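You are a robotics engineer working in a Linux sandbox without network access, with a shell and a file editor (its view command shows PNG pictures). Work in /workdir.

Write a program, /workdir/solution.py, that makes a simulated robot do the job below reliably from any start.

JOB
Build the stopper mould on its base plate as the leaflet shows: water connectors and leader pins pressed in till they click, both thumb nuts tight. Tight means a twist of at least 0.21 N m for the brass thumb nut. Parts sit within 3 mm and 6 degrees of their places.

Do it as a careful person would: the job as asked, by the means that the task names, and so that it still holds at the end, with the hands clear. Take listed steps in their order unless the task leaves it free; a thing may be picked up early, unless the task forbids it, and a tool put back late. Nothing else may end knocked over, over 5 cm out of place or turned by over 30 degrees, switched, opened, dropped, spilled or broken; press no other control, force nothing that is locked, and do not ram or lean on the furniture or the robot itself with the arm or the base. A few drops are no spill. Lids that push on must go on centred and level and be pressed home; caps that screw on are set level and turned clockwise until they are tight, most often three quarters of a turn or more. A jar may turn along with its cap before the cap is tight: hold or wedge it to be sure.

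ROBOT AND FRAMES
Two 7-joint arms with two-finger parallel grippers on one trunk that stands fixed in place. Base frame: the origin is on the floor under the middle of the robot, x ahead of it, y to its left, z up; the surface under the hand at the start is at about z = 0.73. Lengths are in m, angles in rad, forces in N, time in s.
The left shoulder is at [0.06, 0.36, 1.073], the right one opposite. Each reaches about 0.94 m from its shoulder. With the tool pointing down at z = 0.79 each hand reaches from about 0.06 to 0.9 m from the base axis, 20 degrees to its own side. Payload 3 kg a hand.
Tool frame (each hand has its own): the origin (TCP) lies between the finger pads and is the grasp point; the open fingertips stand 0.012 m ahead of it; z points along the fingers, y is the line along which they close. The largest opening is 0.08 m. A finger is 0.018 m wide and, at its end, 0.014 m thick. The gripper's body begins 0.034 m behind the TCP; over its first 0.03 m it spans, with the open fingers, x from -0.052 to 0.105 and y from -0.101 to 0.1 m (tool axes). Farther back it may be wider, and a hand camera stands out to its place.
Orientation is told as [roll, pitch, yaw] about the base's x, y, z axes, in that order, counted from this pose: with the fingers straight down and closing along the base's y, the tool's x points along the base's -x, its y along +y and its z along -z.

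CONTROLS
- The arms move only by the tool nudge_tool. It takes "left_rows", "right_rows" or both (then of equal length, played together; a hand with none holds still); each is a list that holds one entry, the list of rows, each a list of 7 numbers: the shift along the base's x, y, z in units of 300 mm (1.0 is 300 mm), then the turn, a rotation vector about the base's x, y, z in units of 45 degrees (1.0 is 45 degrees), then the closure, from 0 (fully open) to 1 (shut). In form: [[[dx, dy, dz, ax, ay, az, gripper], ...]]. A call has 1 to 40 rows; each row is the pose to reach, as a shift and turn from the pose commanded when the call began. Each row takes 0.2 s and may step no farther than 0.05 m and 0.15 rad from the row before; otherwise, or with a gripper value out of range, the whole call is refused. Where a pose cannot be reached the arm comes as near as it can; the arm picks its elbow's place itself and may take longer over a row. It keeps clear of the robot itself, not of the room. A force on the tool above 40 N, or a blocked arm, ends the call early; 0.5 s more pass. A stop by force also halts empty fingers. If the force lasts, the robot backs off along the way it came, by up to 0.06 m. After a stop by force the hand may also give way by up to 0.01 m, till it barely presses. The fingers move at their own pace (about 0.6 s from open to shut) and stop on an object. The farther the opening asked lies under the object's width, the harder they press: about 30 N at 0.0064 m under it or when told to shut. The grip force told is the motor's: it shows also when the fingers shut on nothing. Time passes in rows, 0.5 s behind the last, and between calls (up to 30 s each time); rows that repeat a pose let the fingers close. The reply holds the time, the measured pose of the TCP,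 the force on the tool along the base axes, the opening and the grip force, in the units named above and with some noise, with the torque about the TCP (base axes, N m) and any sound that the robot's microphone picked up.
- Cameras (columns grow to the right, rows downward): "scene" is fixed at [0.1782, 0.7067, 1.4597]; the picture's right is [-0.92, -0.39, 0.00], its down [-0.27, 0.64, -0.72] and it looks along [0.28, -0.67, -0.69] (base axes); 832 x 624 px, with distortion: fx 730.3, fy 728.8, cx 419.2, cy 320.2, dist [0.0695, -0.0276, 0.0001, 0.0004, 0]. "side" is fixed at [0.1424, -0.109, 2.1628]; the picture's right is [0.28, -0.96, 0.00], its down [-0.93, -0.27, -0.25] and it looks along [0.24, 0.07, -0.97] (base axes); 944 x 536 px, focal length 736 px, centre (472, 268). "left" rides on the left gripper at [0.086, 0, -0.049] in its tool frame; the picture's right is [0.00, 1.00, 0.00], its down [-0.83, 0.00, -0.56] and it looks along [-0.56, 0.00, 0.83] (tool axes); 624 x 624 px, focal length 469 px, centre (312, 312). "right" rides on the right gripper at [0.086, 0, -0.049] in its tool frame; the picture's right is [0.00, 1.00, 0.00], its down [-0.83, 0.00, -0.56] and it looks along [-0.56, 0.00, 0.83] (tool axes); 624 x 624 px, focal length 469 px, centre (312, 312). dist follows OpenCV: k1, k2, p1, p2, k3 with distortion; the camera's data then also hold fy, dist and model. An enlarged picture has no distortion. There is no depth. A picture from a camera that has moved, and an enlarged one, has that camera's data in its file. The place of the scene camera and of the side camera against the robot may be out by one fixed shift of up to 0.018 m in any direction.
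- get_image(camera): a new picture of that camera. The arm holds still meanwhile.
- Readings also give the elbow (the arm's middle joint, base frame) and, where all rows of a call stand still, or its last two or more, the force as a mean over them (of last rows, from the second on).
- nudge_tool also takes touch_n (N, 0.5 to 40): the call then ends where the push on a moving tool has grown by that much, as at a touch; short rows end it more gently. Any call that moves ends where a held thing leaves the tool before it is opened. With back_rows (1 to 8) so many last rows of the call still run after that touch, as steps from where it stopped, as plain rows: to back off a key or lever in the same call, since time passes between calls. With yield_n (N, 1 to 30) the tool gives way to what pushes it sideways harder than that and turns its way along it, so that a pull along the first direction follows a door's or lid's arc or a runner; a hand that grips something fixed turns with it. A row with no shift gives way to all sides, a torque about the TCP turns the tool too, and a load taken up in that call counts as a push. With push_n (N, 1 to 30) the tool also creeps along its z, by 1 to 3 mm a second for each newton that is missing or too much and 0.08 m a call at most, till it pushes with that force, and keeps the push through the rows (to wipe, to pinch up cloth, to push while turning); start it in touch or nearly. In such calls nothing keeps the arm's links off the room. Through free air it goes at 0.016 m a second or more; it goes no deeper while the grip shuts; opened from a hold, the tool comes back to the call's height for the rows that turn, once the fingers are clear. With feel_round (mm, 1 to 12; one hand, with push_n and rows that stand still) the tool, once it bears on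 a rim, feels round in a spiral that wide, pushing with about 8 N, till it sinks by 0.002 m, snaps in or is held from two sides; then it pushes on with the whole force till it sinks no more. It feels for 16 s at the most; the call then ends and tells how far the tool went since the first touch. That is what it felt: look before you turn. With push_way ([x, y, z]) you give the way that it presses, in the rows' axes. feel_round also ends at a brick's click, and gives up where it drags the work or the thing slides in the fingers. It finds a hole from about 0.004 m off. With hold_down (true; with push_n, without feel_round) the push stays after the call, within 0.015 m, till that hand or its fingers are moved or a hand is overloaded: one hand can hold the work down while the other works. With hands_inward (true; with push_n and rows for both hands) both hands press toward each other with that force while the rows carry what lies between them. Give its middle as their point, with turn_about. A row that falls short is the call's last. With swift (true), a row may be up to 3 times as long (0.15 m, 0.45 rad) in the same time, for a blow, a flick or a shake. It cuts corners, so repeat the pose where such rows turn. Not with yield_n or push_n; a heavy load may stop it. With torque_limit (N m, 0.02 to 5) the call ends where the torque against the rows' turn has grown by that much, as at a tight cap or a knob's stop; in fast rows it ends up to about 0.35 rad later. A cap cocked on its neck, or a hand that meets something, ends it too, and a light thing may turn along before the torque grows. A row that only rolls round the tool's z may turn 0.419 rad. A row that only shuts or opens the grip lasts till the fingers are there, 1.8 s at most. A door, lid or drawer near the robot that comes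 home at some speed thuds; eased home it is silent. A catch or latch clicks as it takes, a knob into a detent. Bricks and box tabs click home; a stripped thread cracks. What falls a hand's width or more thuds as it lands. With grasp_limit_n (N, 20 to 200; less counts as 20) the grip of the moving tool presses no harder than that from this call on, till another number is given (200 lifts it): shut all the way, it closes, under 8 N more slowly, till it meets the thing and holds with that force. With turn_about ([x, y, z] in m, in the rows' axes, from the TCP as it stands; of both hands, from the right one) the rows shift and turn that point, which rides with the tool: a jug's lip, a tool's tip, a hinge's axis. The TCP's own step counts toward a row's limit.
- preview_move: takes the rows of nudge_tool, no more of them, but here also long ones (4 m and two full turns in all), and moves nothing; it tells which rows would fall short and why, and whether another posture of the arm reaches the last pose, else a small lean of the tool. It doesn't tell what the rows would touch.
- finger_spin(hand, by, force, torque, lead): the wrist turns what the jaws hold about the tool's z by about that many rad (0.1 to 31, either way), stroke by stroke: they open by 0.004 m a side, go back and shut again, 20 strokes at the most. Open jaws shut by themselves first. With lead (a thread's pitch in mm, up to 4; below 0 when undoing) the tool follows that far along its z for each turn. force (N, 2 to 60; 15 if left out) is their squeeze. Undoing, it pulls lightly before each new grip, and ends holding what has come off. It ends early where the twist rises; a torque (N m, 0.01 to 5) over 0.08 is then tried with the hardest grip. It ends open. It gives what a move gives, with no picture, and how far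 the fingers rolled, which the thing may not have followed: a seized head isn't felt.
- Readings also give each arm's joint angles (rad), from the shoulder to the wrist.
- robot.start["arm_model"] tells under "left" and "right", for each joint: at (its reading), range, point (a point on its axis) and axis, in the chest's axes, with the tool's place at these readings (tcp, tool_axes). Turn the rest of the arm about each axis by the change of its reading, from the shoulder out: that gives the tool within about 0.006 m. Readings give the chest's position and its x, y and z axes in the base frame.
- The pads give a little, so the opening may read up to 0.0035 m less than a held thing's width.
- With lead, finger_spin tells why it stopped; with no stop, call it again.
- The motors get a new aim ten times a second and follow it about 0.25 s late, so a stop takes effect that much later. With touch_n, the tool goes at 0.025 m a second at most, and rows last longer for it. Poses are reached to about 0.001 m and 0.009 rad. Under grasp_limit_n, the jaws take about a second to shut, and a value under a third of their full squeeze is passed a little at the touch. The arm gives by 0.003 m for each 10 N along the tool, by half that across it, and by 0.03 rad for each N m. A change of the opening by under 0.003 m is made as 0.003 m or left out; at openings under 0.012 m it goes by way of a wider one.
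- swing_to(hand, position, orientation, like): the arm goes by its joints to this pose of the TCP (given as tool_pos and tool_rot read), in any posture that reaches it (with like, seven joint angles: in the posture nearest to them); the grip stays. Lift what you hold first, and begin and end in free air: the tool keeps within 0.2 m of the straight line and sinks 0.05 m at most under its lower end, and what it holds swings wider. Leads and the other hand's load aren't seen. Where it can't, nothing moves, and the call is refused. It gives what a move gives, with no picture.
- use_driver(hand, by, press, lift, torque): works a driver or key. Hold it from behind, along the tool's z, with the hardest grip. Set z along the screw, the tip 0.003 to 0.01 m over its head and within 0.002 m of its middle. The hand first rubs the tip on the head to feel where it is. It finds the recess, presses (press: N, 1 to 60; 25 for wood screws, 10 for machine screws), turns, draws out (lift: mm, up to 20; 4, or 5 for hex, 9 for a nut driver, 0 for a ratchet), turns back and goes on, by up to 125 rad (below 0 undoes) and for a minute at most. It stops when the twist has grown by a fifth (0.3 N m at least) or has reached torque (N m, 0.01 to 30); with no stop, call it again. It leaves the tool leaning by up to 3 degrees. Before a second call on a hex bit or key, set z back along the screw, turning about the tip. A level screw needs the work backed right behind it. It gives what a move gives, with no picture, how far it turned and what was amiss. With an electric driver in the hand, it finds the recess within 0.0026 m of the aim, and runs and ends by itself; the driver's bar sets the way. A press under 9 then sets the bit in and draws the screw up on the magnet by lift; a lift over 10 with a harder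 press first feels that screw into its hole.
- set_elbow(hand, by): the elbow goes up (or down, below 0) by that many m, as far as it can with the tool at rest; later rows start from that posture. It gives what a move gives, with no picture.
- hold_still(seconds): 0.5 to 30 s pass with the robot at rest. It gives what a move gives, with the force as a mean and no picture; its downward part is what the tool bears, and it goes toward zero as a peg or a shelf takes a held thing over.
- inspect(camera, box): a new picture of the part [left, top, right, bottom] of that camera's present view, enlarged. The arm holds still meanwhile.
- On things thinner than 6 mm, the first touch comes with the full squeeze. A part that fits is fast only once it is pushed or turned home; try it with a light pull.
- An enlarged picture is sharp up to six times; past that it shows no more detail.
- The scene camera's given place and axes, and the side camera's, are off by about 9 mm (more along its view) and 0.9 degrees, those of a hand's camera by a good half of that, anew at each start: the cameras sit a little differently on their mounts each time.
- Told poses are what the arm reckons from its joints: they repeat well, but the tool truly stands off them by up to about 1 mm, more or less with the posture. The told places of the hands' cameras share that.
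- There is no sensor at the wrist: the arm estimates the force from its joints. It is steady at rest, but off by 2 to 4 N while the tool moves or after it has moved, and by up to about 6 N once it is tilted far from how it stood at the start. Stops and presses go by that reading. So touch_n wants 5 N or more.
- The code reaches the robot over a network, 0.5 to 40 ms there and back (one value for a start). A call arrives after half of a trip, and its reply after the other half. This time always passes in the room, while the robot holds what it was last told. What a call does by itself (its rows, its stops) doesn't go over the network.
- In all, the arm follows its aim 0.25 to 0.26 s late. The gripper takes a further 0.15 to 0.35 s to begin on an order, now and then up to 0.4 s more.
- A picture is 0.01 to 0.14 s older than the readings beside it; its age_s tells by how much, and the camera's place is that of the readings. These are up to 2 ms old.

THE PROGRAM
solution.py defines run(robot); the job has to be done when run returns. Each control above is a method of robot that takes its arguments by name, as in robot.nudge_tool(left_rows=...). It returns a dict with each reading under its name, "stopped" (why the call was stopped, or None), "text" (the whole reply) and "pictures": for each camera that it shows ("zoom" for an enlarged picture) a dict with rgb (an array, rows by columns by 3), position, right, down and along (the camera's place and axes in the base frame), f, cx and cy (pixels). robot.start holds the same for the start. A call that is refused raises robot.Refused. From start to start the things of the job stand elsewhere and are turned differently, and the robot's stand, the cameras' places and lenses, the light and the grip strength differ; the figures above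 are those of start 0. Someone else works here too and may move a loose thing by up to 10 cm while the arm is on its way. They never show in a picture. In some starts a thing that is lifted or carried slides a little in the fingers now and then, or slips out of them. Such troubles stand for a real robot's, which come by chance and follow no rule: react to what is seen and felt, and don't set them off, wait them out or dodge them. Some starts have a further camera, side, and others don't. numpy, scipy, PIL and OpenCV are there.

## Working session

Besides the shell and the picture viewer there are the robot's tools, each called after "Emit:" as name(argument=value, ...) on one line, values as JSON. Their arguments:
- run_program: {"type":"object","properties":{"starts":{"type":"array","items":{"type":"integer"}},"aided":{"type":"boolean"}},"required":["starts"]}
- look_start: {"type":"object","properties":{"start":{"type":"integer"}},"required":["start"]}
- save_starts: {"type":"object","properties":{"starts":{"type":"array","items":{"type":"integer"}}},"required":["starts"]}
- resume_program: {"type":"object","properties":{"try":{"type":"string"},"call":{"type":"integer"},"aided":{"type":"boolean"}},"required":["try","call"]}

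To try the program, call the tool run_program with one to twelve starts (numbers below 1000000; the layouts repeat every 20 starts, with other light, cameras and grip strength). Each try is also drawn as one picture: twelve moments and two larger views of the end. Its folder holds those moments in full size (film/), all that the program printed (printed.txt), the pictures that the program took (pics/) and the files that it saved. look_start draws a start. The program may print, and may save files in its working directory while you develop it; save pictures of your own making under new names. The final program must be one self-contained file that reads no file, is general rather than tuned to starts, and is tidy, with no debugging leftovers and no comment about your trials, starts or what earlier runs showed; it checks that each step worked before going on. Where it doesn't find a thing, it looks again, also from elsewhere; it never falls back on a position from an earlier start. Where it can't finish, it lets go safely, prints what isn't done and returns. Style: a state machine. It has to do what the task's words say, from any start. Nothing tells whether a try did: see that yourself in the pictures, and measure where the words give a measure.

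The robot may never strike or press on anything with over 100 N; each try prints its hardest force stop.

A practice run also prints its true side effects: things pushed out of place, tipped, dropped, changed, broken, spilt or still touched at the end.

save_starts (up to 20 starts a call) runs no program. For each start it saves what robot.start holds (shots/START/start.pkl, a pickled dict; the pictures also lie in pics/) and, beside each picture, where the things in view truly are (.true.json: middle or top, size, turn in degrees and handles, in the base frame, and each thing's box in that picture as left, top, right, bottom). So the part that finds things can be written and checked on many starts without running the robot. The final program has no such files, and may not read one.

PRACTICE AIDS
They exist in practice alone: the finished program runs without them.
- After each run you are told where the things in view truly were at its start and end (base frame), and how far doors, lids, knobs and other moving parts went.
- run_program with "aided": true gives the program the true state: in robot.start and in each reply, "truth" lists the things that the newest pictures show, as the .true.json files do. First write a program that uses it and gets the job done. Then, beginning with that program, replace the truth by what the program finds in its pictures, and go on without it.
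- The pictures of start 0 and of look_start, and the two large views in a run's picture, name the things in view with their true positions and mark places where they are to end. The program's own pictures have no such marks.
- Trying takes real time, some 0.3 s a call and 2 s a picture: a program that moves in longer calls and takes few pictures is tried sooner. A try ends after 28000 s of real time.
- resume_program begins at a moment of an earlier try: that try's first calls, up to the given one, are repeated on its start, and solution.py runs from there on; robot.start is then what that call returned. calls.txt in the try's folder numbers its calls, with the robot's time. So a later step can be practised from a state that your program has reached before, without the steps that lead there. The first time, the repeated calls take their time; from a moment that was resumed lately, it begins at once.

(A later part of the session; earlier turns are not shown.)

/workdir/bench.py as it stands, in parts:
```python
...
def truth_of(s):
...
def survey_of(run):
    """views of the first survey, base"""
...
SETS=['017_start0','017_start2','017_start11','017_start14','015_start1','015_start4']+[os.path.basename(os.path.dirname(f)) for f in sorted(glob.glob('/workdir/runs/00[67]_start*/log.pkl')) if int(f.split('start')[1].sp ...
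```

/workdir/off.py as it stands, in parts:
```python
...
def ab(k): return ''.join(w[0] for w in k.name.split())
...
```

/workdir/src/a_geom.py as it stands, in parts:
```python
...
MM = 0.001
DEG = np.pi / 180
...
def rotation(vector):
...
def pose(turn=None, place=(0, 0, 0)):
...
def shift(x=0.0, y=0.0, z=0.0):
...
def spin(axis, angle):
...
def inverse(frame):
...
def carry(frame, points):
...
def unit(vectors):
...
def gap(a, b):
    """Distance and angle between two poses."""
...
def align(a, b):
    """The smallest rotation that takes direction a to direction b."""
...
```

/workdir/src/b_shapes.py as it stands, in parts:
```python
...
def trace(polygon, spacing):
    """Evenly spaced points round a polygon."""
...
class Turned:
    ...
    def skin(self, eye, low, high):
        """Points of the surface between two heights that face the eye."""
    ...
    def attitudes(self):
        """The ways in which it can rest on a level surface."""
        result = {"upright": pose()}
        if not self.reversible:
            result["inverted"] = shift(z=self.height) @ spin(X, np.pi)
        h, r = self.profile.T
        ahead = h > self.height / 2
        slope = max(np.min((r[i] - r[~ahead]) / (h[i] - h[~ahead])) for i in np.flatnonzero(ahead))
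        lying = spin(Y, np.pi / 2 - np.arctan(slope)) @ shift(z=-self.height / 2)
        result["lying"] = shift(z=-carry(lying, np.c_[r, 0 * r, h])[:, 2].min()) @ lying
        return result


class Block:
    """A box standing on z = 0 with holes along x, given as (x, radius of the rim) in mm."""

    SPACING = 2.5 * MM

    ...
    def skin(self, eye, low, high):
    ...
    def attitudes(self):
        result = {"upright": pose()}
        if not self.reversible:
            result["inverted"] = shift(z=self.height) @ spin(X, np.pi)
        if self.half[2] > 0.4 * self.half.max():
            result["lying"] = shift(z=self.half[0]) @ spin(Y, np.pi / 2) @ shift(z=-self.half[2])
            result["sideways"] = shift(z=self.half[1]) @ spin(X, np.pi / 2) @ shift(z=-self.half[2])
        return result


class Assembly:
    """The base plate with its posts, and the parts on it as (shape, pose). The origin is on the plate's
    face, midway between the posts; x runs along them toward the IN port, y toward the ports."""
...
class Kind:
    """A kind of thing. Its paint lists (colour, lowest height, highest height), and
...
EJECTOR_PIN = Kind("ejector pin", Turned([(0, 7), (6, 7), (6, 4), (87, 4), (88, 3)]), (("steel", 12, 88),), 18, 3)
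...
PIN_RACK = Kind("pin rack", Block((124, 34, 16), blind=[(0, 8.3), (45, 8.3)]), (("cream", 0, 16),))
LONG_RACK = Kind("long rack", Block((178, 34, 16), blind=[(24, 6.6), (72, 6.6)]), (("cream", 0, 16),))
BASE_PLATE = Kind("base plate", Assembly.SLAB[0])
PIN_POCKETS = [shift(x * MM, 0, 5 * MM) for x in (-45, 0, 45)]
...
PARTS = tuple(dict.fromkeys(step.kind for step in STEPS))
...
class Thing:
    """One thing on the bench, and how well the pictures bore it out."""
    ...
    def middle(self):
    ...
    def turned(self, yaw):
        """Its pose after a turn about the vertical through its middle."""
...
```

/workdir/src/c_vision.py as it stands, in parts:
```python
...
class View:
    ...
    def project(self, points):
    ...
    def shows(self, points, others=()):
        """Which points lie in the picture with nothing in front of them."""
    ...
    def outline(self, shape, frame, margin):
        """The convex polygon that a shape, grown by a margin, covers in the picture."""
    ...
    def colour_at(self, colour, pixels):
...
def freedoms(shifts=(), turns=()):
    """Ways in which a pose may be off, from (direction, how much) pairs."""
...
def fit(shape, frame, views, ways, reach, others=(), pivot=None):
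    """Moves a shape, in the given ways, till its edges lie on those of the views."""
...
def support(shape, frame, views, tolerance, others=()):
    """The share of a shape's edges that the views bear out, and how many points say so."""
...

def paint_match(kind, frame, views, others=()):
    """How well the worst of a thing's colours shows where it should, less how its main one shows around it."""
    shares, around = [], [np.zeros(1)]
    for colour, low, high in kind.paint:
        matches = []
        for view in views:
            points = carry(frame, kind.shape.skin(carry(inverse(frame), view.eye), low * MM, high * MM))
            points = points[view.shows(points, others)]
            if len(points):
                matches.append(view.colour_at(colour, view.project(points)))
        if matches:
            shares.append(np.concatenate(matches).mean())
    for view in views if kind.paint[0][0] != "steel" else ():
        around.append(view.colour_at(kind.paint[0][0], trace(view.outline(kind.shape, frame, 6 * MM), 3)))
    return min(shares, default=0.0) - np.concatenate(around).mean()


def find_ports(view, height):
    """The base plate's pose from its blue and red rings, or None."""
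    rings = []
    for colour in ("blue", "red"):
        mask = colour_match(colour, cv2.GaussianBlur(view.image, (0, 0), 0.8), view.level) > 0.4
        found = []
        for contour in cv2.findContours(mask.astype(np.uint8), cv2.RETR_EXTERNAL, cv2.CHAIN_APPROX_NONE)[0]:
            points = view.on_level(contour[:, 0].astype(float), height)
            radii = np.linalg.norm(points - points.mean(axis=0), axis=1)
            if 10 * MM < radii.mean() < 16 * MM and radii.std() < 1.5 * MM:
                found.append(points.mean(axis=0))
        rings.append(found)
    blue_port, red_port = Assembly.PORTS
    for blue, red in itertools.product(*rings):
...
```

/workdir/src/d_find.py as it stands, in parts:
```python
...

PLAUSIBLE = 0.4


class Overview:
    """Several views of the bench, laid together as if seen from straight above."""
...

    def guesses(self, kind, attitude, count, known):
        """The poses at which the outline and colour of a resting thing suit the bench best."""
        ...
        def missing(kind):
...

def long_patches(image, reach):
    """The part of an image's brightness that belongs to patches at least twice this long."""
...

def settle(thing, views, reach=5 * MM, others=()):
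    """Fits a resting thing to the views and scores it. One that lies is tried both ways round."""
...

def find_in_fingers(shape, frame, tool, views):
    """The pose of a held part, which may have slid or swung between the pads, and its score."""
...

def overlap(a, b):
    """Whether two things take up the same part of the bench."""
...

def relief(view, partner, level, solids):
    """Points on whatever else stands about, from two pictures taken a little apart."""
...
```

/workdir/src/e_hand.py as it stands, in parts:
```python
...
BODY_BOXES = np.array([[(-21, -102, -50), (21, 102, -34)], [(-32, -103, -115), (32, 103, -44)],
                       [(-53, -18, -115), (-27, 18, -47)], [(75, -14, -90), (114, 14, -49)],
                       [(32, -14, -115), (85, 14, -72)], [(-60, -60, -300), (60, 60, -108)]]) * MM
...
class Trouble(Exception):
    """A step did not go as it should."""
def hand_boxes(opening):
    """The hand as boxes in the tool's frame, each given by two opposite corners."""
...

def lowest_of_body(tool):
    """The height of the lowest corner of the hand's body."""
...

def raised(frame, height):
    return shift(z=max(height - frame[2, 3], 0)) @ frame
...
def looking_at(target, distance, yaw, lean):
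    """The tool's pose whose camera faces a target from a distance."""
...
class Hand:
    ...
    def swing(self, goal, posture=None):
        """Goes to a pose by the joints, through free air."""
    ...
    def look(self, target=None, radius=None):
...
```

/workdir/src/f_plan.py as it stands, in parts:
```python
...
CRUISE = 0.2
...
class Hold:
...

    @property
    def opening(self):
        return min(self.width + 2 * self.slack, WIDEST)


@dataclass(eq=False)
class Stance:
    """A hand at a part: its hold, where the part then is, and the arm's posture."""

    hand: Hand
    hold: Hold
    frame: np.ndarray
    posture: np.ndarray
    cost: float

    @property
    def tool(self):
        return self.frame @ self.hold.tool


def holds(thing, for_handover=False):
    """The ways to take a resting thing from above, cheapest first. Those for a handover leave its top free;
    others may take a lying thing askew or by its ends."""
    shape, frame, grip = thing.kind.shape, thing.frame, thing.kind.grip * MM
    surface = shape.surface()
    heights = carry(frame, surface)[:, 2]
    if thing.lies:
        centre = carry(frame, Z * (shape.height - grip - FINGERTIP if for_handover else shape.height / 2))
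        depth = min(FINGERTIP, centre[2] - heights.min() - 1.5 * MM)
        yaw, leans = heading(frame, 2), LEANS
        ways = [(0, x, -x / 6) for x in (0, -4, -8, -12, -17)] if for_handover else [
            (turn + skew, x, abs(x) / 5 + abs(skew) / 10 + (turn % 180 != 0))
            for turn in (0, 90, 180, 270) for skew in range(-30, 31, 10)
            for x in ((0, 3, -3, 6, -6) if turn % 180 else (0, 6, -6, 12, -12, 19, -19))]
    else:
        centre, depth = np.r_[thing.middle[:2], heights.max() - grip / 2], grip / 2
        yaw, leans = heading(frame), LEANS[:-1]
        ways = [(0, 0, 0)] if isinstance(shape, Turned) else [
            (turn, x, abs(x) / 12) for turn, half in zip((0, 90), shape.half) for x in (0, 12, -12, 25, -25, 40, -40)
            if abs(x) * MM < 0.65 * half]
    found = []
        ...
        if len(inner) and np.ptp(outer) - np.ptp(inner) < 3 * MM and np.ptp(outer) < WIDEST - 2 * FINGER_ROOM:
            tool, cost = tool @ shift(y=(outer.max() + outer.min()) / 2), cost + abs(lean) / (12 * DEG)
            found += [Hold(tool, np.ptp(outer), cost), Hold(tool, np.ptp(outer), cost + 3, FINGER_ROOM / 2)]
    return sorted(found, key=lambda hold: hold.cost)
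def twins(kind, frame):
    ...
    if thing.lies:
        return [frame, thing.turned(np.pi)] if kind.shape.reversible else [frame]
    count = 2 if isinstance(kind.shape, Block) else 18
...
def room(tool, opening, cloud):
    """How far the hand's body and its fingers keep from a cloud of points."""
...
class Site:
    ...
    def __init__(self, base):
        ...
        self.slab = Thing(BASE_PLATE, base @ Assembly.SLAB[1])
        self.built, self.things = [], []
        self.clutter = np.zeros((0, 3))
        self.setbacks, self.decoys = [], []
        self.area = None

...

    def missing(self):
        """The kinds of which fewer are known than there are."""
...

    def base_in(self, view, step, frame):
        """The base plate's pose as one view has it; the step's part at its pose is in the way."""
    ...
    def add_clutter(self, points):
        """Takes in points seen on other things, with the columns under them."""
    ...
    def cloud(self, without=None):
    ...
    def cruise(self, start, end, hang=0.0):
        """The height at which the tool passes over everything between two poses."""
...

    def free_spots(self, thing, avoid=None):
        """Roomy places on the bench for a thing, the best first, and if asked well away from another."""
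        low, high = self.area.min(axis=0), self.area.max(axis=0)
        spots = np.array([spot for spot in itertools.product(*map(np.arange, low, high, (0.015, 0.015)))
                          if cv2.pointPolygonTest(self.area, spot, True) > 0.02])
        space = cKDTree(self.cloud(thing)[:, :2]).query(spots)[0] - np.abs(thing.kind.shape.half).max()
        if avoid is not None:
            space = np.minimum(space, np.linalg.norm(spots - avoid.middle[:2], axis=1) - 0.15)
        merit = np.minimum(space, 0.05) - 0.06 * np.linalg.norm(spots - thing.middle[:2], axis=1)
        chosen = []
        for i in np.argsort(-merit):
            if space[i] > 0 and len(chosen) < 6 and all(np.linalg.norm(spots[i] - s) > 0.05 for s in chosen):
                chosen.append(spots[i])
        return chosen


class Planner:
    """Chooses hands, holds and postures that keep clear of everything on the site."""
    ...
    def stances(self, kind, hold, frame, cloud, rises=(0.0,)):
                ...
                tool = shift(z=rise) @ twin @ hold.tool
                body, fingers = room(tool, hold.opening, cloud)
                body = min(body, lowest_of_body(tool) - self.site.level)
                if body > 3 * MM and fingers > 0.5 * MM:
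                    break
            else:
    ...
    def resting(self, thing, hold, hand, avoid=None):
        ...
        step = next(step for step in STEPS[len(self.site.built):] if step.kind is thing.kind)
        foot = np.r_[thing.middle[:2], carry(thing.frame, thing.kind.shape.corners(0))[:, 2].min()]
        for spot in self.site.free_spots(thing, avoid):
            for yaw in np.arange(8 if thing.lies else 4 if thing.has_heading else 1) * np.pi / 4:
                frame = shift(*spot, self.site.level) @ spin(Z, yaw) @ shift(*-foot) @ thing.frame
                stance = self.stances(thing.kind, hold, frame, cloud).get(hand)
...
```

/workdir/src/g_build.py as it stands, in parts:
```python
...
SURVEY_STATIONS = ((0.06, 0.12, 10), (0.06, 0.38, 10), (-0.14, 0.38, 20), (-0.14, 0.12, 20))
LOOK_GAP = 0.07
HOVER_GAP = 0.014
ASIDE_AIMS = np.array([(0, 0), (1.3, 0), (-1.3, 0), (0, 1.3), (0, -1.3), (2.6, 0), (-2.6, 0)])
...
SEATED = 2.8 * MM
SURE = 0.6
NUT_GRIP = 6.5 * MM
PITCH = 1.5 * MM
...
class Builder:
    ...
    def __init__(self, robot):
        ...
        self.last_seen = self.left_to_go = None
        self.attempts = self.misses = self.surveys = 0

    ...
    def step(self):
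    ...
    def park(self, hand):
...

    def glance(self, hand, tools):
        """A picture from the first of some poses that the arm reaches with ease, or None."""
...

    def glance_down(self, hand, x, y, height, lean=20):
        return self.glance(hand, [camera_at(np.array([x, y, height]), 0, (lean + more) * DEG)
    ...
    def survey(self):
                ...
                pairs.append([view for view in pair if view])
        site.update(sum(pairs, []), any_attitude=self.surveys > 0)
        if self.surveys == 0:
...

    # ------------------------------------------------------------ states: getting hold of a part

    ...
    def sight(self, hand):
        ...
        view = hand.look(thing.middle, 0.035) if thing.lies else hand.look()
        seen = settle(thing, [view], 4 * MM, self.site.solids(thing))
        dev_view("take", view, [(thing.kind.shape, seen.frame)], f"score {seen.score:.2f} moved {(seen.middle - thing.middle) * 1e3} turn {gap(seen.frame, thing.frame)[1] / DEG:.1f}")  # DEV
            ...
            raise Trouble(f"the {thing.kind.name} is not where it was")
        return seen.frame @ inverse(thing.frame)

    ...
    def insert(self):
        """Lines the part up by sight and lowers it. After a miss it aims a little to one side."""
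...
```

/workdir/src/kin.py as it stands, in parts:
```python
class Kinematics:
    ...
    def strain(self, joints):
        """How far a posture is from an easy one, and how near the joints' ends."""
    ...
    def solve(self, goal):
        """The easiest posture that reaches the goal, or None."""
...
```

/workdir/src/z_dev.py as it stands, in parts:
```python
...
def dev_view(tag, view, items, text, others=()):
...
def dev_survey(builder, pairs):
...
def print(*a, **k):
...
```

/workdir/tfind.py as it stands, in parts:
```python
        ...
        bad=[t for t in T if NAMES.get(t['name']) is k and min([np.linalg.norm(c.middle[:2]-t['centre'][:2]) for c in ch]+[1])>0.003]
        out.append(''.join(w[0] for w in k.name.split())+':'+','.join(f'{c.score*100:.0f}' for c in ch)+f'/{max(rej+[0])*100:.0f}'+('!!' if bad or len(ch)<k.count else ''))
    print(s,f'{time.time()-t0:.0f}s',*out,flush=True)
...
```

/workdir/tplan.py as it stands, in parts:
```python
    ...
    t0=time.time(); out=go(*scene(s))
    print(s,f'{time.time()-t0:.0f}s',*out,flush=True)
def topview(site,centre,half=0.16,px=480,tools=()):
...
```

View /workdir/v/m1.png

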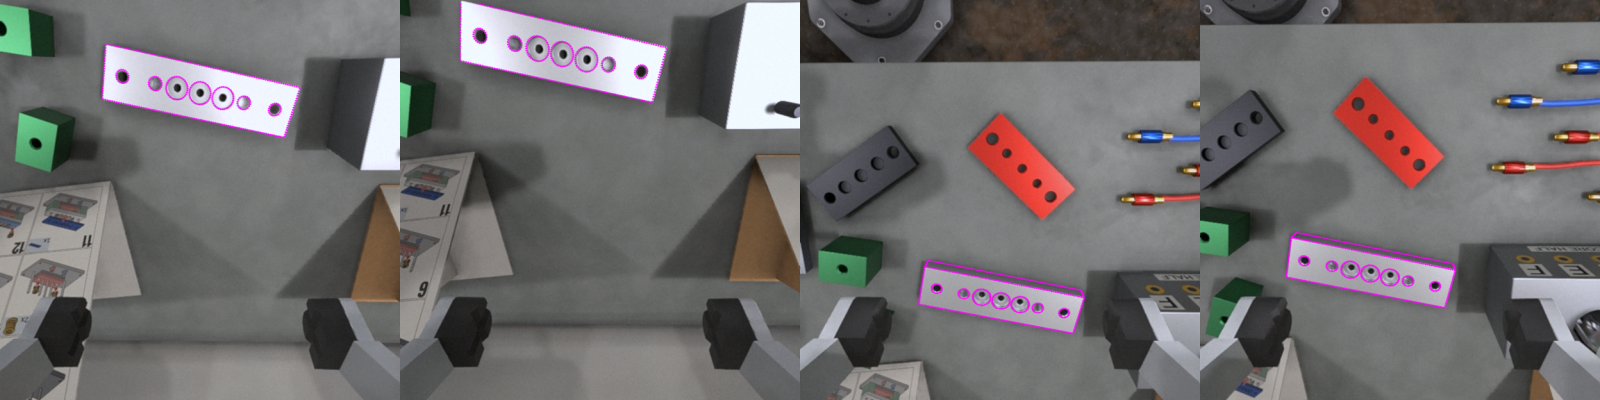

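```bash
cd /workdir && cp -r src src_v1 && python3 - <<'E'
def sub(f,a,b):
    s=open(f).read(); assert s.count(a)==1,(f,a,s.count(a)); open(f,'w').write(s.replace(a,b))
def between(f,a,b,new):
    s=open(f).read(); i=s.index(a); j=s.index(b,i+1); open(f,'w').write(s[:i]+new+s[j:])
f='src/c_vision.py'
between(f,'def paint_match(','def find_ports(','''def paint_match(kind, frame, view, others=()):
    """How well the worst of a thing's colours shows where it should, less how its main one shows around it."""
    shares = []
    for colour, low, high in kind.paint:
        points = carry(frame, kind.shape.skin(carry(inverse(frame), view.eye), low * MM, high * MM))
        points = points[view.shows(points, others)]
        if len(points):
            shares.append(view.colour_at(colour, view.project(points)).mean())
    around = view.colour_at(kind.paint[0][0], trace(view.outline(kind.shape, frame, 6 * MM), 3)).mean()
    return min(shares, default=0.0) - around * (kind.paint[0][0] != "steel")


''')
f='src/d_find.py'
between(f,'def settle(','def find_in_fingers(','''def nearest_views(views, point):
    return sorted((view for view in views if view.shows(point[None])[0]),
                  key=lambda view: np.linalg.norm(view.eye - point))[:4]


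def graded(kind, frame, views, others=()):
    """A thing, scored by how well its edges and its colours show. Each view may be a little off,
    and a glare may hide the colours in some."""
    shares, counts, paints = [], [], []
    for view in views:
        own = fit(kind.shape, frame, [view], freedoms([(X, 0.5 * MM), (Y, 0.5 * MM)]), 1.5 * MM, others)
        share, count = support(kind.shape, own, [view], 0.6 * MM, others)
        shares, counts = shares + [share], counts + [count]
        paints.append(paint_match(kind, own, view, others) if count else 0)
    if not any(counts):
        return Thing(kind, frame)
    paint = (np.average(paints, weights=counts) + max(paints)) / 2
    return Thing(kind, frame, np.average(shares, weights=counts) * np.clip(0.2 + 2 * paint, 0, 1))


def settle(thing, views, reach=5 * MM, others=()):
    """Shifts and turns a resting thing to suit the views, and scores it. One that lies is tried both ways round."""
    shape, views = thing.kind.shape, nearest_views(views, thing.middle)
    ways = freedoms([(X, reach), (Y, reach)], [(Z, 0.15 if thing.has_heading else 0)])
    return max((graded(thing.kind, fit(shape, thing.turned(yaw), views, ways, reach, others, thing.middle), views, others)
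                for yaw in ((0, np.pi) if thing.lies and not shape.reversible else (0,))), key=by_score)


def by_score(thing):
    return thing.score


''')
E
cat > t.py <<'E'
exec(open('bench.py').read())
for run in SETS[int(sys.argv[1])::2]:
    V,base=survey_of(run); T=truth_of(int(run.split('start')[1])); level=base[2,3]-0.016; t0=time.time()
    O=Overview(V,level); known=[Thing(BASE_PLATE,base@Assembly.SLAB[1])]; out=[]
    for k in sorted(PARTS+(PIN_RACK,LONG_RACK),key=lambda k:not isinstance(k.shape,Block)):
        if k is EJECTOR_PIN: continue
        opts=[settle(Thing(k,f),V) for f in O.guesses(k,k.rests,10,known)]; ch=[]
        for o in sorted(opts,key=lambda o:-o.score):
            if not any(overlap(o,c) for c in ch): ch.append(o)
        if isinstance(k.shape,Block): known+=ch[:k.count]
        bad=[c for kk,c in T if kk is k and min(np.linalg.norm(o.middle[:2]-c[:2]) for o in ch[:k.count])>0.003]
        out.append(ab(k)+':'+','.join(f'{c.score*100:.0f}' for c in ch[:k.count])+f'/{max([c.score for c in ch[k.count:]]+[0])*100:.0f}'+(f'r{max(opts.index(c) for c in ch[:k.count])}' if max(opts.index(c) for c in ch[:k.count])>=k.count+2 else '')+('!!' if bad else ''))
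    print(run[4:],f'{time.time()-t0:.0f}s',*out,flush=True)
E
export OMP_NUM_THREADS=1; (python3 t.py 0 > /tmp/o1 2>&1 & python3 t.py 1 > /tmp/o2 2>&1; wait); cat /tmp/o1 /tmp/o2
```

```text
start0 32s bep:89/24 rrp:89/11 rb:95,93/10 scp:84/23 bcp:90/24 pr:80/57 lr:83/15 bc:69/19 rc:62/26 rs:90,83/51 lp:67,66/27 cc:83,74,68/42 tn:89,87/78
start11 33s bep:93/22 rrp:93/11 rb:91,90/10 scp:89/25 bcp:83/34 pr:81/57 lr:79/16 bc:65/14 rc:50/19 rs:84,84/50 lp:60,58/25 cc:76,68,67/32 tn:91,86/70
start1 33s bep:90/25 rrp:89/11 rb:95,88/11 scp:84/22 bcp:88/36 pr:85/64 lr:90/14 bc:78/54 rc:69/23 rs:82,81/54 lp:70,70/21 cc:88,83,82/36 tn:91,89/67
start15 27s bep:83/38 rrp:96/11 rb:93,81/10 scp:75/47 bcp:86/0 pr:83/62 lr:89/30 bc:76/40 rc:68/22 rs:90,74/53 lp:66,66/30 cc:86,79,71/53r5 tn:91,85/62
start5 28s bep:89/37 rrp:88/11 rb:87,84/10 scp:82/30 bcp:91/32 pr:79/60 lr:87/21 bc:70/46 rc:65/18 rs:98,85/44 lp:60,55/25r5 cc:88,82,71/17r5 tn:86,81/81
start12 28s bep:91/37 rrp:88/10 rb:86,84/10 scp:83/27 bcp:79/44 pr:81/57 lr:84/30 bc:69/13 rc:67/21 rs:89,82/45 lp:48,47/21 cc:77,75,72/32 tn:91,84/75
start3 27s bep:90/36 rrp:88/12 rb:95,92/10 scp:87/32 bcp:88/45 pr:84/63 lr:90/33 bc:77/14 rc:73/16 rs:89,86/51 lp:65,60/31 cc:88,76,72/36 tn:91,88/71
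start7 27s bep:82/28 rrp:81/11 rb:86,85/9 scp:71/30 bcp:83/43 pr:81/61 lr:88/27 bc:72/16 rc:69/30 rs:86,81/42 lp:61,59/26 cc:82,79,66/43 tn:86,85/67
start9 27s bep:72/27 rrp:88/11 rb:95,91/10 scp:87/31 bcp:91/44 pr:83/62 lr:89/22 bc:73/23 rc:68/24 rs:85,80/50 lp:70,34/29!! cc:82,78,76/40 tn:91,86/70
start2 33s bep:86/25 rrp:85/11 rb:91,83/9 scp:84/12 bcp:87/0 pr:74/57 lr:79/22 bc:53/43 rc:52/29 rs:83,78/46 lp:48,45/29 cc:85,71,58/31 tn:85,82/73
start14 32s bep:79/19r6 rrp:90/10 rb:84,81/9 scp:84/21r3 bcp:91/29 pr:74/58 lr:79/25 bc:61/19 rc:50/16 rs:94,78/43 lp:47,41/16r5 cc:64,61,61/24 tn:88,85/82
start4 32s bep:93/32 rrp:82/11 rb:89,83/11 scp:81/29r3 bcp:89/39 pr:85/66 lr:91/22 bc:82/14 rc:68/20 rs:87,84/60 lp:68,61/27 cc:85,84,84/48 tn:94,89/65
start17 28s bep:92/38 rrp:88/12 rb:95,88/10 scp:87/35 bcp:90/45 pr:85/59 lr:86/28 bc:73/18 rc:68/21 rs:86,78/66 lp:71,59/36 cc:85,72,70/47 tn:94,91/71
start10 28s bep:89/39 rrp:92/11 rb:89,87/10 scp:85/45 bcp:87/17 pr:83/63 lr:89/24 bc:70/50 rc:64/22 rs:85,79/64 lp:67,64/27r5 cc:89,77,71/45 tn:93,87/75
start13 27s bep:93/35 rrp:85/11 rb:94,84/9 scp:84/27 bcp:81/42 pr:82/62 lr:88/31 bc:72/14 rc:58/17 rs:83,83/53 lp:66,56/29r7 cc:79,77,71/39 tn:90,89/74
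start6 28s bep:93/34 rrp:85/12 rb:95,88/10 scp:87/35 bcp:85/42 pr:79/61 lr:87/28 bc:75/48 rc:66/27 rs:82,79/64 lp:57,54/29r7 cc:83,82,76/31 tn:95,93/74
start8 27s bep:97/36 rrp:84/10 rb:89,87/10 scp:86/34 bcp:82/41 pr:85/61 lr:89/35 bc:70/22 rc:63/26 rs:84,80/53 lp:64,61/26 cc:74,73,67/41 tn:89,81/72
```

```bash
cd /workdir && python3 - <<'E'
def sub(f,a,b,n=1):
    s=open(f).read(); assert s.count(a)==n,(f,a,s.count(a)); open(f,'w').write(s.replace(a,b))
def between(f,a,b,new):
    s=open(f).read(); i=s.index(a); j=s.index(b,i+1) if b else len(s); open(f,'w').write(s[:i]+new+s[j:])
# ---- shapes
f='src/b_shapes.py'
sub(f,'''        result["lying"] = shift(z=-carry(lying, np.c_[r, 0 * r, h])[:, 2].min()) @ lying
        return result
''','''        result["lying"] = shift(z=-carry(lying, np.c_[r, 0 * r, h])[:, 2].min()) @ lying
        return result

    def resting_up(self, up):
        """Which way is up, in its own axes, once it has sunk into the attitude nearest to this one."""
        rise = min((1, -1, self.attitudes()["lying"][2, 2]), key=lambda z: abs(np.arcsin(z) - np.arcsin(0.999 * up[2])))
        return unit(up * [1, 1, 0]) * np.sqrt(1 - rise ** 2) + Z * rise
''')
sub(f,'''            result["sideways"] = shift(z=self.half[1]) @ spin(X, np.pi / 2) @ shift(z=-self.half[2])
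        return result
''','''            result["sideways"] = shift(z=self.half[1]) @ spin(X, np.pi / 2) @ shift(z=-self.half[2])
        return result

    def resting_up(self, up):
        return np.sign(up) * (np.abs(up) == np.abs(up).max())
''')
between(f,'''    @property
    def lies(self):''',None,'''    @property
    def top(self):
        return carry(self.frame, self.kind.shape.corners(0))[:, 2].max()

    @property
    def up(self):
        return self.kind.shape.resting_up(self.frame[2, :3])

    @property
    def lies(self):
        return abs(self.up[2]) < 0.9

    @property
    def stands(self):
        return self.up[2] >= 0.9

    @property
    def has_heading(self):
        return self.lies or isinstance(self.kind.shape, Block)

    def turned(self, turn):
        """The thing after a rotation about its middle."""
        return Thing(self.kind, pose(turn, self.middle) @ shift(*-self.middle) @ self.frame)

    def straightened(self):
        """The thing as it would rest if nothing tilted it."""
        return self.turned(align(self.frame[:3, :3] @ self.up, Z))

    def footprint(self, margin=0.0):
        """The outline seen from above, as a convex polygon."""
        corners = carry(self.frame, self.kind.shape.corners(margin))
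        return cv2.convexHull(corners[:, :2].astype(np.float32))[:, 0]

    def encloses(self, points, margin):
        half = self.kind.shape.half
        return np.all(np.abs(carry(inverse(self.frame), points) - Z * half) < half + margin, axis=-1)

''')
# ---- find
f='src/d_find.py'
sub(f,"PLAUSIBLE = 0.4\n","FAINT, PLAUSIBLE, SURE, CLEAR = 0.2, 0.4, 0.6, 0.75\n")
between(f,'    def guesses(','def long_patches(','''    def cover(self, things, margin):
        """The cells that these things cover."""
        mask = np.zeros(self.size[::-1], np.uint8)
        for thing in things:
            cv2.fillConvexPoly(mask, np.rint((thing.footprint(margin) - self.low) / self.STEP).astype(np.int32), 1)
        return mask > 0

    def floors(self, known):
        """The heights at which a thing may rest, each with its free cells: the bench's, then the plates' and racks'."""
        tops = np.array([thing.top - self.level for thing in known])
        flat = np.array([isinstance(thing.kind.shape, Block) for thing in known])
        found = [(0.0, ~self.cover(known, 2 * MM))]
        for height in np.unique(np.round(tops[flat], 3)):
            free = (self.cover(itertools.compress(known, flat & (np.abs(tops - height) < MM)), 8 * MM)
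                    & ~self.cover(itertools.compress(known, tops > height + 3 * MM), 0))
            found += [(height, free)] if free.any() else []
        return found

    def guesses(self, kind, attitude, floor, free):
        """The poses at which a resting thing's outline and colour suit the free cells, as (merit, pose)."""
        shape = kind.shape
        rest = shift(z=floor) @ shape.attitudes()[attitude]
        above = carry(inverse(rest), Z * 5.0)
        edges = shape.edges(above)
        points, tangents = carry(rest, edges[:, :3]), edges[:, 3:] @ rest[:3, :3].T
        upper = points[:, 2] > carry(rest, Z * shape.half)[2] - MM
        points, tangents = points[upper], tangents[upper]
        colour, low, high = kind.paint[0]
        skin = carry(rest, shape.skin(above, low * MM, high * MM))
        around = np.insert(trace(Thing(kind, rest).footprint(5 * MM), 2 * MM), 2, 0, axis=1)
        radius = np.linalg.norm(around, axis=1).max()
        reach = int(radius / self.STEP) + 3
        left, top, width, height = cv2.boundingRect(free.astype(np.uint8))
        layer = cv2.copyMakeBorder(self.layer(np.median(points[:, 2]), colour), *[reach] * 4, cv2.BORDER_CONSTANT)
        layer = layer[top:top + height + 2 * reach, left:left + width + 2 * reach]
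        if isinstance(shape, Block):
            yaws = np.linspace(0, np.pi, int(np.pi * radius / (4 * MM)), endpoint=False)
        else:
            layer[..., 2] -= long_patches(layer[..., 2], int(1.3 * reach))
            yaws = np.linspace(0, 2 * np.pi, int(radius / MM), endpoint=False) if attitude == "lying" else [0.0]
        best, best_yaw = np.full((height, width), -1.0), np.zeros((height, width))
        for yaw in yaws:
            template = np.zeros((2 * reach + 1, 2 * reach + 1, 3), np.float32)
            doubled = 2 * (np.arctan2(tangents[:, 1], tangents[:, 0]) + yaw)
            directions = -np.c_[np.cos(doubled), np.sin(doubled), 0 * doubled] * (1 - tangents[:, 2:] ** 2)
            for marks, values in ((points, directions), (skin, 0.5 * Z), (around, -0.6 * Z)):
                cells = np.rint(carry(spin(Z, yaw), marks) / self.STEP).astype(int) + reach
                np.add.at(template, (cells[:, 1], cells[:, 0]), values / max(len(marks), 1))
            merit = cv2.matchTemplate(layer, cv2.GaussianBlur(template, (0, 0), 0.7), cv2.TM_CCORR)
            best_yaw[merit > best] = yaw
            best = np.maximum(best, merit)
        best[~free[top:top + height, left:left + width]] = -1
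        peaks = np.argwhere((best == cv2.dilate(best, np.ones((9, 9)))) & (best > 0.12))
        return [(best[row, column], shift(*self.low + self.STEP * np.array([left + column, top + row]), self.level)
                 @ spin(Z, best_yaw[row, column]) @ rest) for row, column in sorted(peaks, key=lambda at: -best[*at])[:16]]

    def leads(self, kind, known, upset):
        """Where a thing of this kind may be. An upset one may rest any way up, and on other things."""
        ways = itertools.product(kind.shape.attitudes() if upset else [kind.rests], self.floors(known)[:None if upset else 1])
        guesses = [guess for attitude, (floor, free) in ways for guess in self.guesses(kind, attitude, floor, free)]
        solids = [(thing.kind.shape, thing.frame) for thing in known]
        found = []
        for _, frame in sorted(guesses, key=lambda guess: -guess[0])[:40]:
            lead = Thing(kind, frame)
            found.append(settle(lead, self.views, others=solids_near(solids, lead.middle) if upset else ()))
            if not upset and len({tuple(each.middle.round(2)) for each in found if each.score > CLEAR}) > kind.count + 1:
                break
        return [lead for lead in found if lead.score > FAINT]


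def solids_near(solids, point):
    """Those of some (shape, pose) that may hide a point from a camera above it."""
    return [(shape, frame) for shape, frame in solids
            if np.linalg.norm(carry(frame, Z * shape.half) - point) < np.linalg.norm(shape.half) + 0.08]


''')
between(f,'def settle(','def find_in_fingers(','''def by_score(thing):
    return thing.score


def settle(thing, views, reach=5 * MM, others=()):
    """Shifts and turns a resting thing to suit the views, and scores it. One that lies is tried both ways round."""
    shape, views = thing.kind.shape, nearest_views(views, thing.middle)
    ways = freedoms([(X, reach), (Y, reach)], [(Z, 0.15 if thing.has_heading else 0)])
    starts = [thing] + [thing.turned(rotation(Z * np.pi))] * int(thing.lies and not shape.reversible)
    return max((graded(thing.kind, fit(shape, start.frame, views, ways, reach, others, thing.middle), views, others)
                for start in starts), key=by_score)


def settle_around(thing, views, others):
    """The same for a thing that may have moved or rolled a little."""
    found = settle(thing, views, 4 * MM, others)
    for angle in np.arange(6) * np.pi / 3:
        if found.score < CLEAR:
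            start = Thing(thing.kind, shift(6 * MM * np.cos(angle), 6 * MM * np.sin(angle)) @ thing.frame)
            found = max(found, settle(start, views, 4 * MM, others), key=lambda option: option.score + 0.03 * (option is found))
    return found


def locate(leads, views, others):
    """The thing that close views show at some leads, which may also lean on something."""
    resting = max((settle_around(lead, views, others) for lead in leads), key=by_score)
    if resting.score > CLEAR or len(views) < 2:
        return resting
    kind, shape = resting.kind, resting.kind.shape
    tilt = 9 * MM / shape.half.max()
    ways = freedoms([(axis, 3 * MM) for axis in (X, Y, Z)], [(axis, tilt / 2) for axis in (X, Y, Z)])
    starts = [Thing(kind, shift(z=rise * MM) @ lead.turned(rotation(np.array(turn) * tilt) @ rotation(Z * half)).frame)
              for lead in leads for half in (0, np.pi)[:1 + lead.lies] for rise in (-7, 0, 7, 14)
              for turn in itertools.product((-1, 0, 1), (-1, 0, 1), (-1, 0, 1) if lead.has_heading else (0,))]
    starts.sort(key=lambda start: -support(shape, start.frame, views, 2 * MM)[0])
    frames = [fit(shape, start.frame, views, ways, 6 * MM, others, start.middle) for start in starts[:24]]
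    frame = max(frames, key=lambda option: support(shape, option, views, 0.6 * MM, others)[0])
    leaning = graded(kind, fit(shape, frame, views, ways, 2 * MM, others, Thing(kind, frame).middle), views, others)
    return leaning if leaning.score > resting.score + 0.1 else resting


''')
# ---- hand
f='src/e_hand.py'
between(f,'def lowest_of_body(','def raised(','''def lowest_corners(tool, opening):
    """The heights of the lowest corner of the hand's body, and of its fingers."""
    heights = tool[2, 3] + (hand_boxes(opening) * tool[2, :3]).min(axis=1).sum(axis=1)
    return np.array([heights[:len(BODY_BOXES)].min(), heights[len(BODY_BOXES):].min()])


''')
# ---- plan
f='src/f_plan.py'
sub(f,'''    shape, frame, grip = thing.kind.shape, thing.frame, thing.kind.grip * MM
''','''    shape, frame, grip = thing.kind.shape, thing.straightened().frame, thing.kind.grip * MM
''')
sub(f,'''            tool, cost = tool @ shift(y=(outer.max() + outer.min()) / 2), cost + abs(lean) / (12 * DEG)
''','''            tool = tool @ shift(y=(outer.max() + outer.min()) / 2)
            cost += np.arccos(min(-(thing.frame @ tool)[2, 2], 1)) / (12 * DEG)
''')
sub(f,"[frame, thing.turned(np.pi)]","[frame, thing.turned(rotation(Z * np.pi)).frame]")
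sub(f,'''                body, fingers = room(tool, hold.opening, cloud)
                body = min(body, lowest_of_body(tool) - self.site.level)
                if body > 3 * MM and fingers > 0.5 * MM:
''','''                body, fingers = room(tool, hold.opening, cloud)
                if np.all(np.minimum((body, fingers), lowest_corners(tool, hold.opening) - self.site.level) > (3 * MM, 0.5 * MM)):
''')
between(f,'    def missing(self):','    def base_in(','''    @property
    def known(self):
        """Everything whose place is known, as things."""
        posts = [Thing(Kind("post", shape), self.base @ frame) for shape, frame in Assembly.POSTS]
        return [self.slab, *posts, *(Thing(step.kind, self.base @ step.place) for step in self.built), *self.things]

    def lacks(self, kind):
        """How many things of a kind are not accounted for."""
        return kind.count - sum(each.kind is kind for each in (*self.built, *self.things))

    def wants(self, thing):
        """Whether a thing is one of the missing ones, and not a known one seen as something else."""
        return self.lacks(thing.kind) > 0 and not any(
            other.encloses(thing.middle, 2 * MM) or other.kind is thing.kind and thing.encloses(other.middle, 2 * MM)
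            for other in self.known)

    def admit(self, thing):
        if self.wants(thing):
            self.things.append(thing)
            self.clutter = self.clutter[~thing.encloses(self.clutter, 16 * MM)]

    def update(self, views, upset):
        """Takes in wide views. What they no longer bear out, and where missing things may be, become leads."""
        self.leads = []
        for thing in [thing for thing in self.things if thing.kind in PARTS]:
            others = solids_near(self.solids(thing), thing.middle)
            corners = carry(thing.frame, thing.kind.shape.corners(0))
            clear = nearest_views([view for view in views if view.shows(corners, others).mean() > 0.7], thing.middle)
            if clear and graded(thing.kind, thing.frame, clear, others).score < PLAUSIBLE:
                self.things.remove(thing)
                self.leads.append(Thing(thing.kind, thing.frame, PLAUSIBLE))
        overview = Overview(views, self.level)
        kinds = [kind for kind in (*PARTS, PIN_RACK, LONG_RACK) if self.lacks(kind)]
        blocks = [lead for kind in kinds if isinstance(kind.shape, Block)
                  for lead in overview.leads(kind, self.known, upset and kind in PARTS)]
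        for lead in sorted(blocks, key=by_score, reverse=True):
            if lead.score > (SURE if not upset or lead.kind not in PARTS else 1):
                self.admit(lead)
        for rack, pocket in itertools.product([thing for thing in self.things if thing.kind is PIN_RACK], PIN_POCKETS):
            pin = settle(Thing(EJECTOR_PIN, rack.frame @ pocket), views, 2 * MM, [(rack.kind.shape, rack.frame)])
            if pin.score > PLAUSIBLE:
                self.admit(pin)
        self.leads += blocks + [lead for kind in kinds if isinstance(kind.shape, Turned) and self.lacks(kind)
                                for lead in overview.leads(kind, self.known, upset)]

    def next_leads(self):
        """Takes the likeliest lead off the list, with the others at that spot."""
        self.leads = sorted((lead for lead in self.leads if self.wants(lead)), key=by_score, reverse=True)
        same = [lead for lead in self.leads if lead.kind is self.leads[0].kind
                and np.linalg.norm((lead.middle - self.leads[0].middle)[:2]) < 0.02]
        self.leads = [lead for lead in self.leads if lead not in same]
        return same[:3]

''')
sub(f,"        self.built, self.things = [], []\n","        self.built, self.things, self.leads = [], [], []\n")
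sub(f,"        self.setbacks, self.decoys = [], []\n","        self.setbacks = []\n")
between(f,'    def free_spots(','class Planner','''    def free_spots(self, thing, avoid=None):
        """Roomy places among the parts for a thing, the best first, and if asked well away from another."""
        spots = np.array(list(itertools.product(*map(np.arange, self.area.min(axis=0), self.area.max(axis=0), (0.015, 0.015)))))
        inside = np.array([cv2.pointPolygonTest(self.area, spot, True) for spot in spots])
        space = np.minimum(cKDTree(self.cloud(thing)[:, :2]).query(spots)[0], inside + 0.01) - thing.kind.shape.half.max()
        if avoid is not None:
            space = np.minimum(space, np.linalg.norm(spots - avoid.middle[:2], axis=1) - 0.15)
        merit = np.minimum(space, 0.05) - 0.06 * np.linalg.norm(spots - thing.middle[:2], axis=1)
        chosen = []
        for i in np.argsort(-merit):
            if space[i] > 0 and len(chosen) < 6 and all(np.linalg.norm(spots[i] - s) > 0.05 for s in chosen):
                chosen.append(spots[i])
        return chosen


''')
sub(f,'''        foot = np.r_[thing.middle[:2], carry(thing.frame, thing.kind.shape.corners(0))[:, 2].min()]
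''','''        straight = thing.straightened().frame
        foot = np.r_[thing.middle[:2], carry(straight, thing.kind.shape.corners(0))[:, 2].min()]
''')
sub(f,"@ spin(Z, yaw) @ shift(*-foot) @ thing.frame","@ spin(Z, yaw) @ shift(*-foot) @ straight")
# ---- build
f='src/g_build.py'
sub(f,"SURE = 0.6\n","")
between(f,'    def glance(self','    def glance_down(','''    def glance(self, hand, tools, *zoom):
        """A picture from the first of some poses that the arm reaches with ease, or None."""
        for tool in tools:
            posture = hand.arm.solve(tool)
            if posture is not None and hand.arm.strain(posture) < 2.5:
                try:
                    hand.swing(tool, posture)
                    return hand.look(*zoom)
                except Trouble as trouble:
                    print(trouble)
        return None

    def close_views(self, thing):
        """Enlarged pictures of a thing from two sides, taken from above whatever stands near."""
        hand = self.hand_at(thing.middle)
        views = []
        for yaws in ((50, 25, 0), (-50, -25, 110, -110)):
            tools = [looking_at(thing.middle, distance, yaw * DEG, lean * DEG)
                     for yaw in yaws for lean in (15, 0) for distance in (0.3, 0.35, 0.4, 0.45)]
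            views.append(self.glance(hand, (tool for tool in tools if tool[2, 3] > self.site.cruise(hand.aim, tool) - 0.01),
                                     thing.middle, thing.kind.shape.half.max() + 0.025))
        return [view for view in views if view]

    def hand_at(self, point):
        """The hand on a point's side, raised and with the other one out of its way."""
        hand = self.hands[int(point[1] < min(self.site.base[1, 3], 0.1))]
        self.park(self.other(hand))
        self.rise(hand, self.site.level + CRUISE)
        return hand

''')
between(f,'''        site.update(sum(pairs, []), any_attitude''','''    # ------------------------------------------------------------ states: getting hold''','''        site.update(sum(pairs, []), upset=self.surveys > 0)
        if self.surveys == 0:
            for pair in pairs:
                if len(pair) == 2:
                    site.add_clutter(relief(*pair, site.level, site.solids()))
        self.surveys += 1
        self.searches = 0
        return self.examine

    def search(self):
        """Looks again around the place where something was moved or went amiss."""
        site, hand = self.site, self.hand_at(self.last_seen)
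        x, y = self.last_seen[:2]
        views = [self.glance_down(hand, x + dx, y + dy, site.level + 0.34) for dx, dy in SEARCH_STATIONS]
        if any(views):
            site.update([view for view in views if view], upset=True)
        self.searches += 1
        return self.examine

    def examine(self):
        """Follows up the leads with close pictures, till all parts are found or only poor leads are left."""
        site, doubtful = self.site, []
        while leads := site.next_leads():
            if sum(thing.kind is leads[0].kind for thing in doubtful) < 3 + self.attempts:
                views = self.close_views(leads[0])
                thing = locate(leads, views, solids_near(site.solids(), leads[0].middle))
                dev_view("exam", views[0], [(thing.kind.shape, thing.frame)], f"{thing.kind.name} lead {leads[0].score:.2f} score {thing.score:.2f} at {thing.middle * 1e3} rise {thing.frame[2, 2]:.2f} moved {(thing.middle - leads[0].middle) * 1e3}") if views else None  # DEV
                if thing.score > CLEAR:
                    site.admit(thing)
                else:
                    doubtful.append(thing)
        for thing in sorted(doubtful, key=by_score, reverse=True):
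            if thing.score > max(SURE - 0.04 * self.attempts, PLAUSIBLE):
                site.admit(thing)
        if site.area is None:
            site.area = cv2.convexHull(np.vstack([thing.footprint() for thing in site.known]))[:, 0]
        dev_survey(self, None)  # DEV
        unseen = not any(thing.kind is self.step.kind for thing in site.things)
        return self.survey if unseen and self.searches else self.choose

''')
sub(f,"self.attempts = self.misses = self.surveys = 0","self.attempts = self.misses = self.surveys = self.searches = 0")
sub(f,"LOOK_GAP = 0.07\n","SEARCH_STATIONS = ((-0.12, 0), (-0.04, 0.06), (-0.04, -0.06))\nLOOK_GAP = 0.07\n")
between(f,'''        seen = settle(thing, [view], 4 * MM''','''        return seen.frame @ inverse''','''        others = solids_near(self.site.solids(thing), thing.middle)
        seen = settle_around(thing, [view], others)
        dev_view("take", view, [(thing.kind.shape, seen.frame)], f"score {seen.score:.2f} edges {support(thing.kind.shape, seen.frame, [view], 0.6 * MM, others)[0]:.2f} moved {(seen.middle - thing.middle) * 1e3} turn {gap(seen.frame, thing.frame)[1] / DEG:.1f}")  # DEV
        if support(thing.kind.shape, seen.frame, [view], 0.6 * MM, others)[0] < max(SURE - 0.05 * (1 + self.attempts), PLAUSIBLE):
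            self.site.things.remove(thing)
            raise Trouble(f"the {thing.kind.name} is not where it was")
''')
between('src/d_find.py','def overlap(','def relief(','')
E
grep -n "missing\|overlap\|decoys" src/*.py | grep -v '"""'
```

```text
(no output)
```

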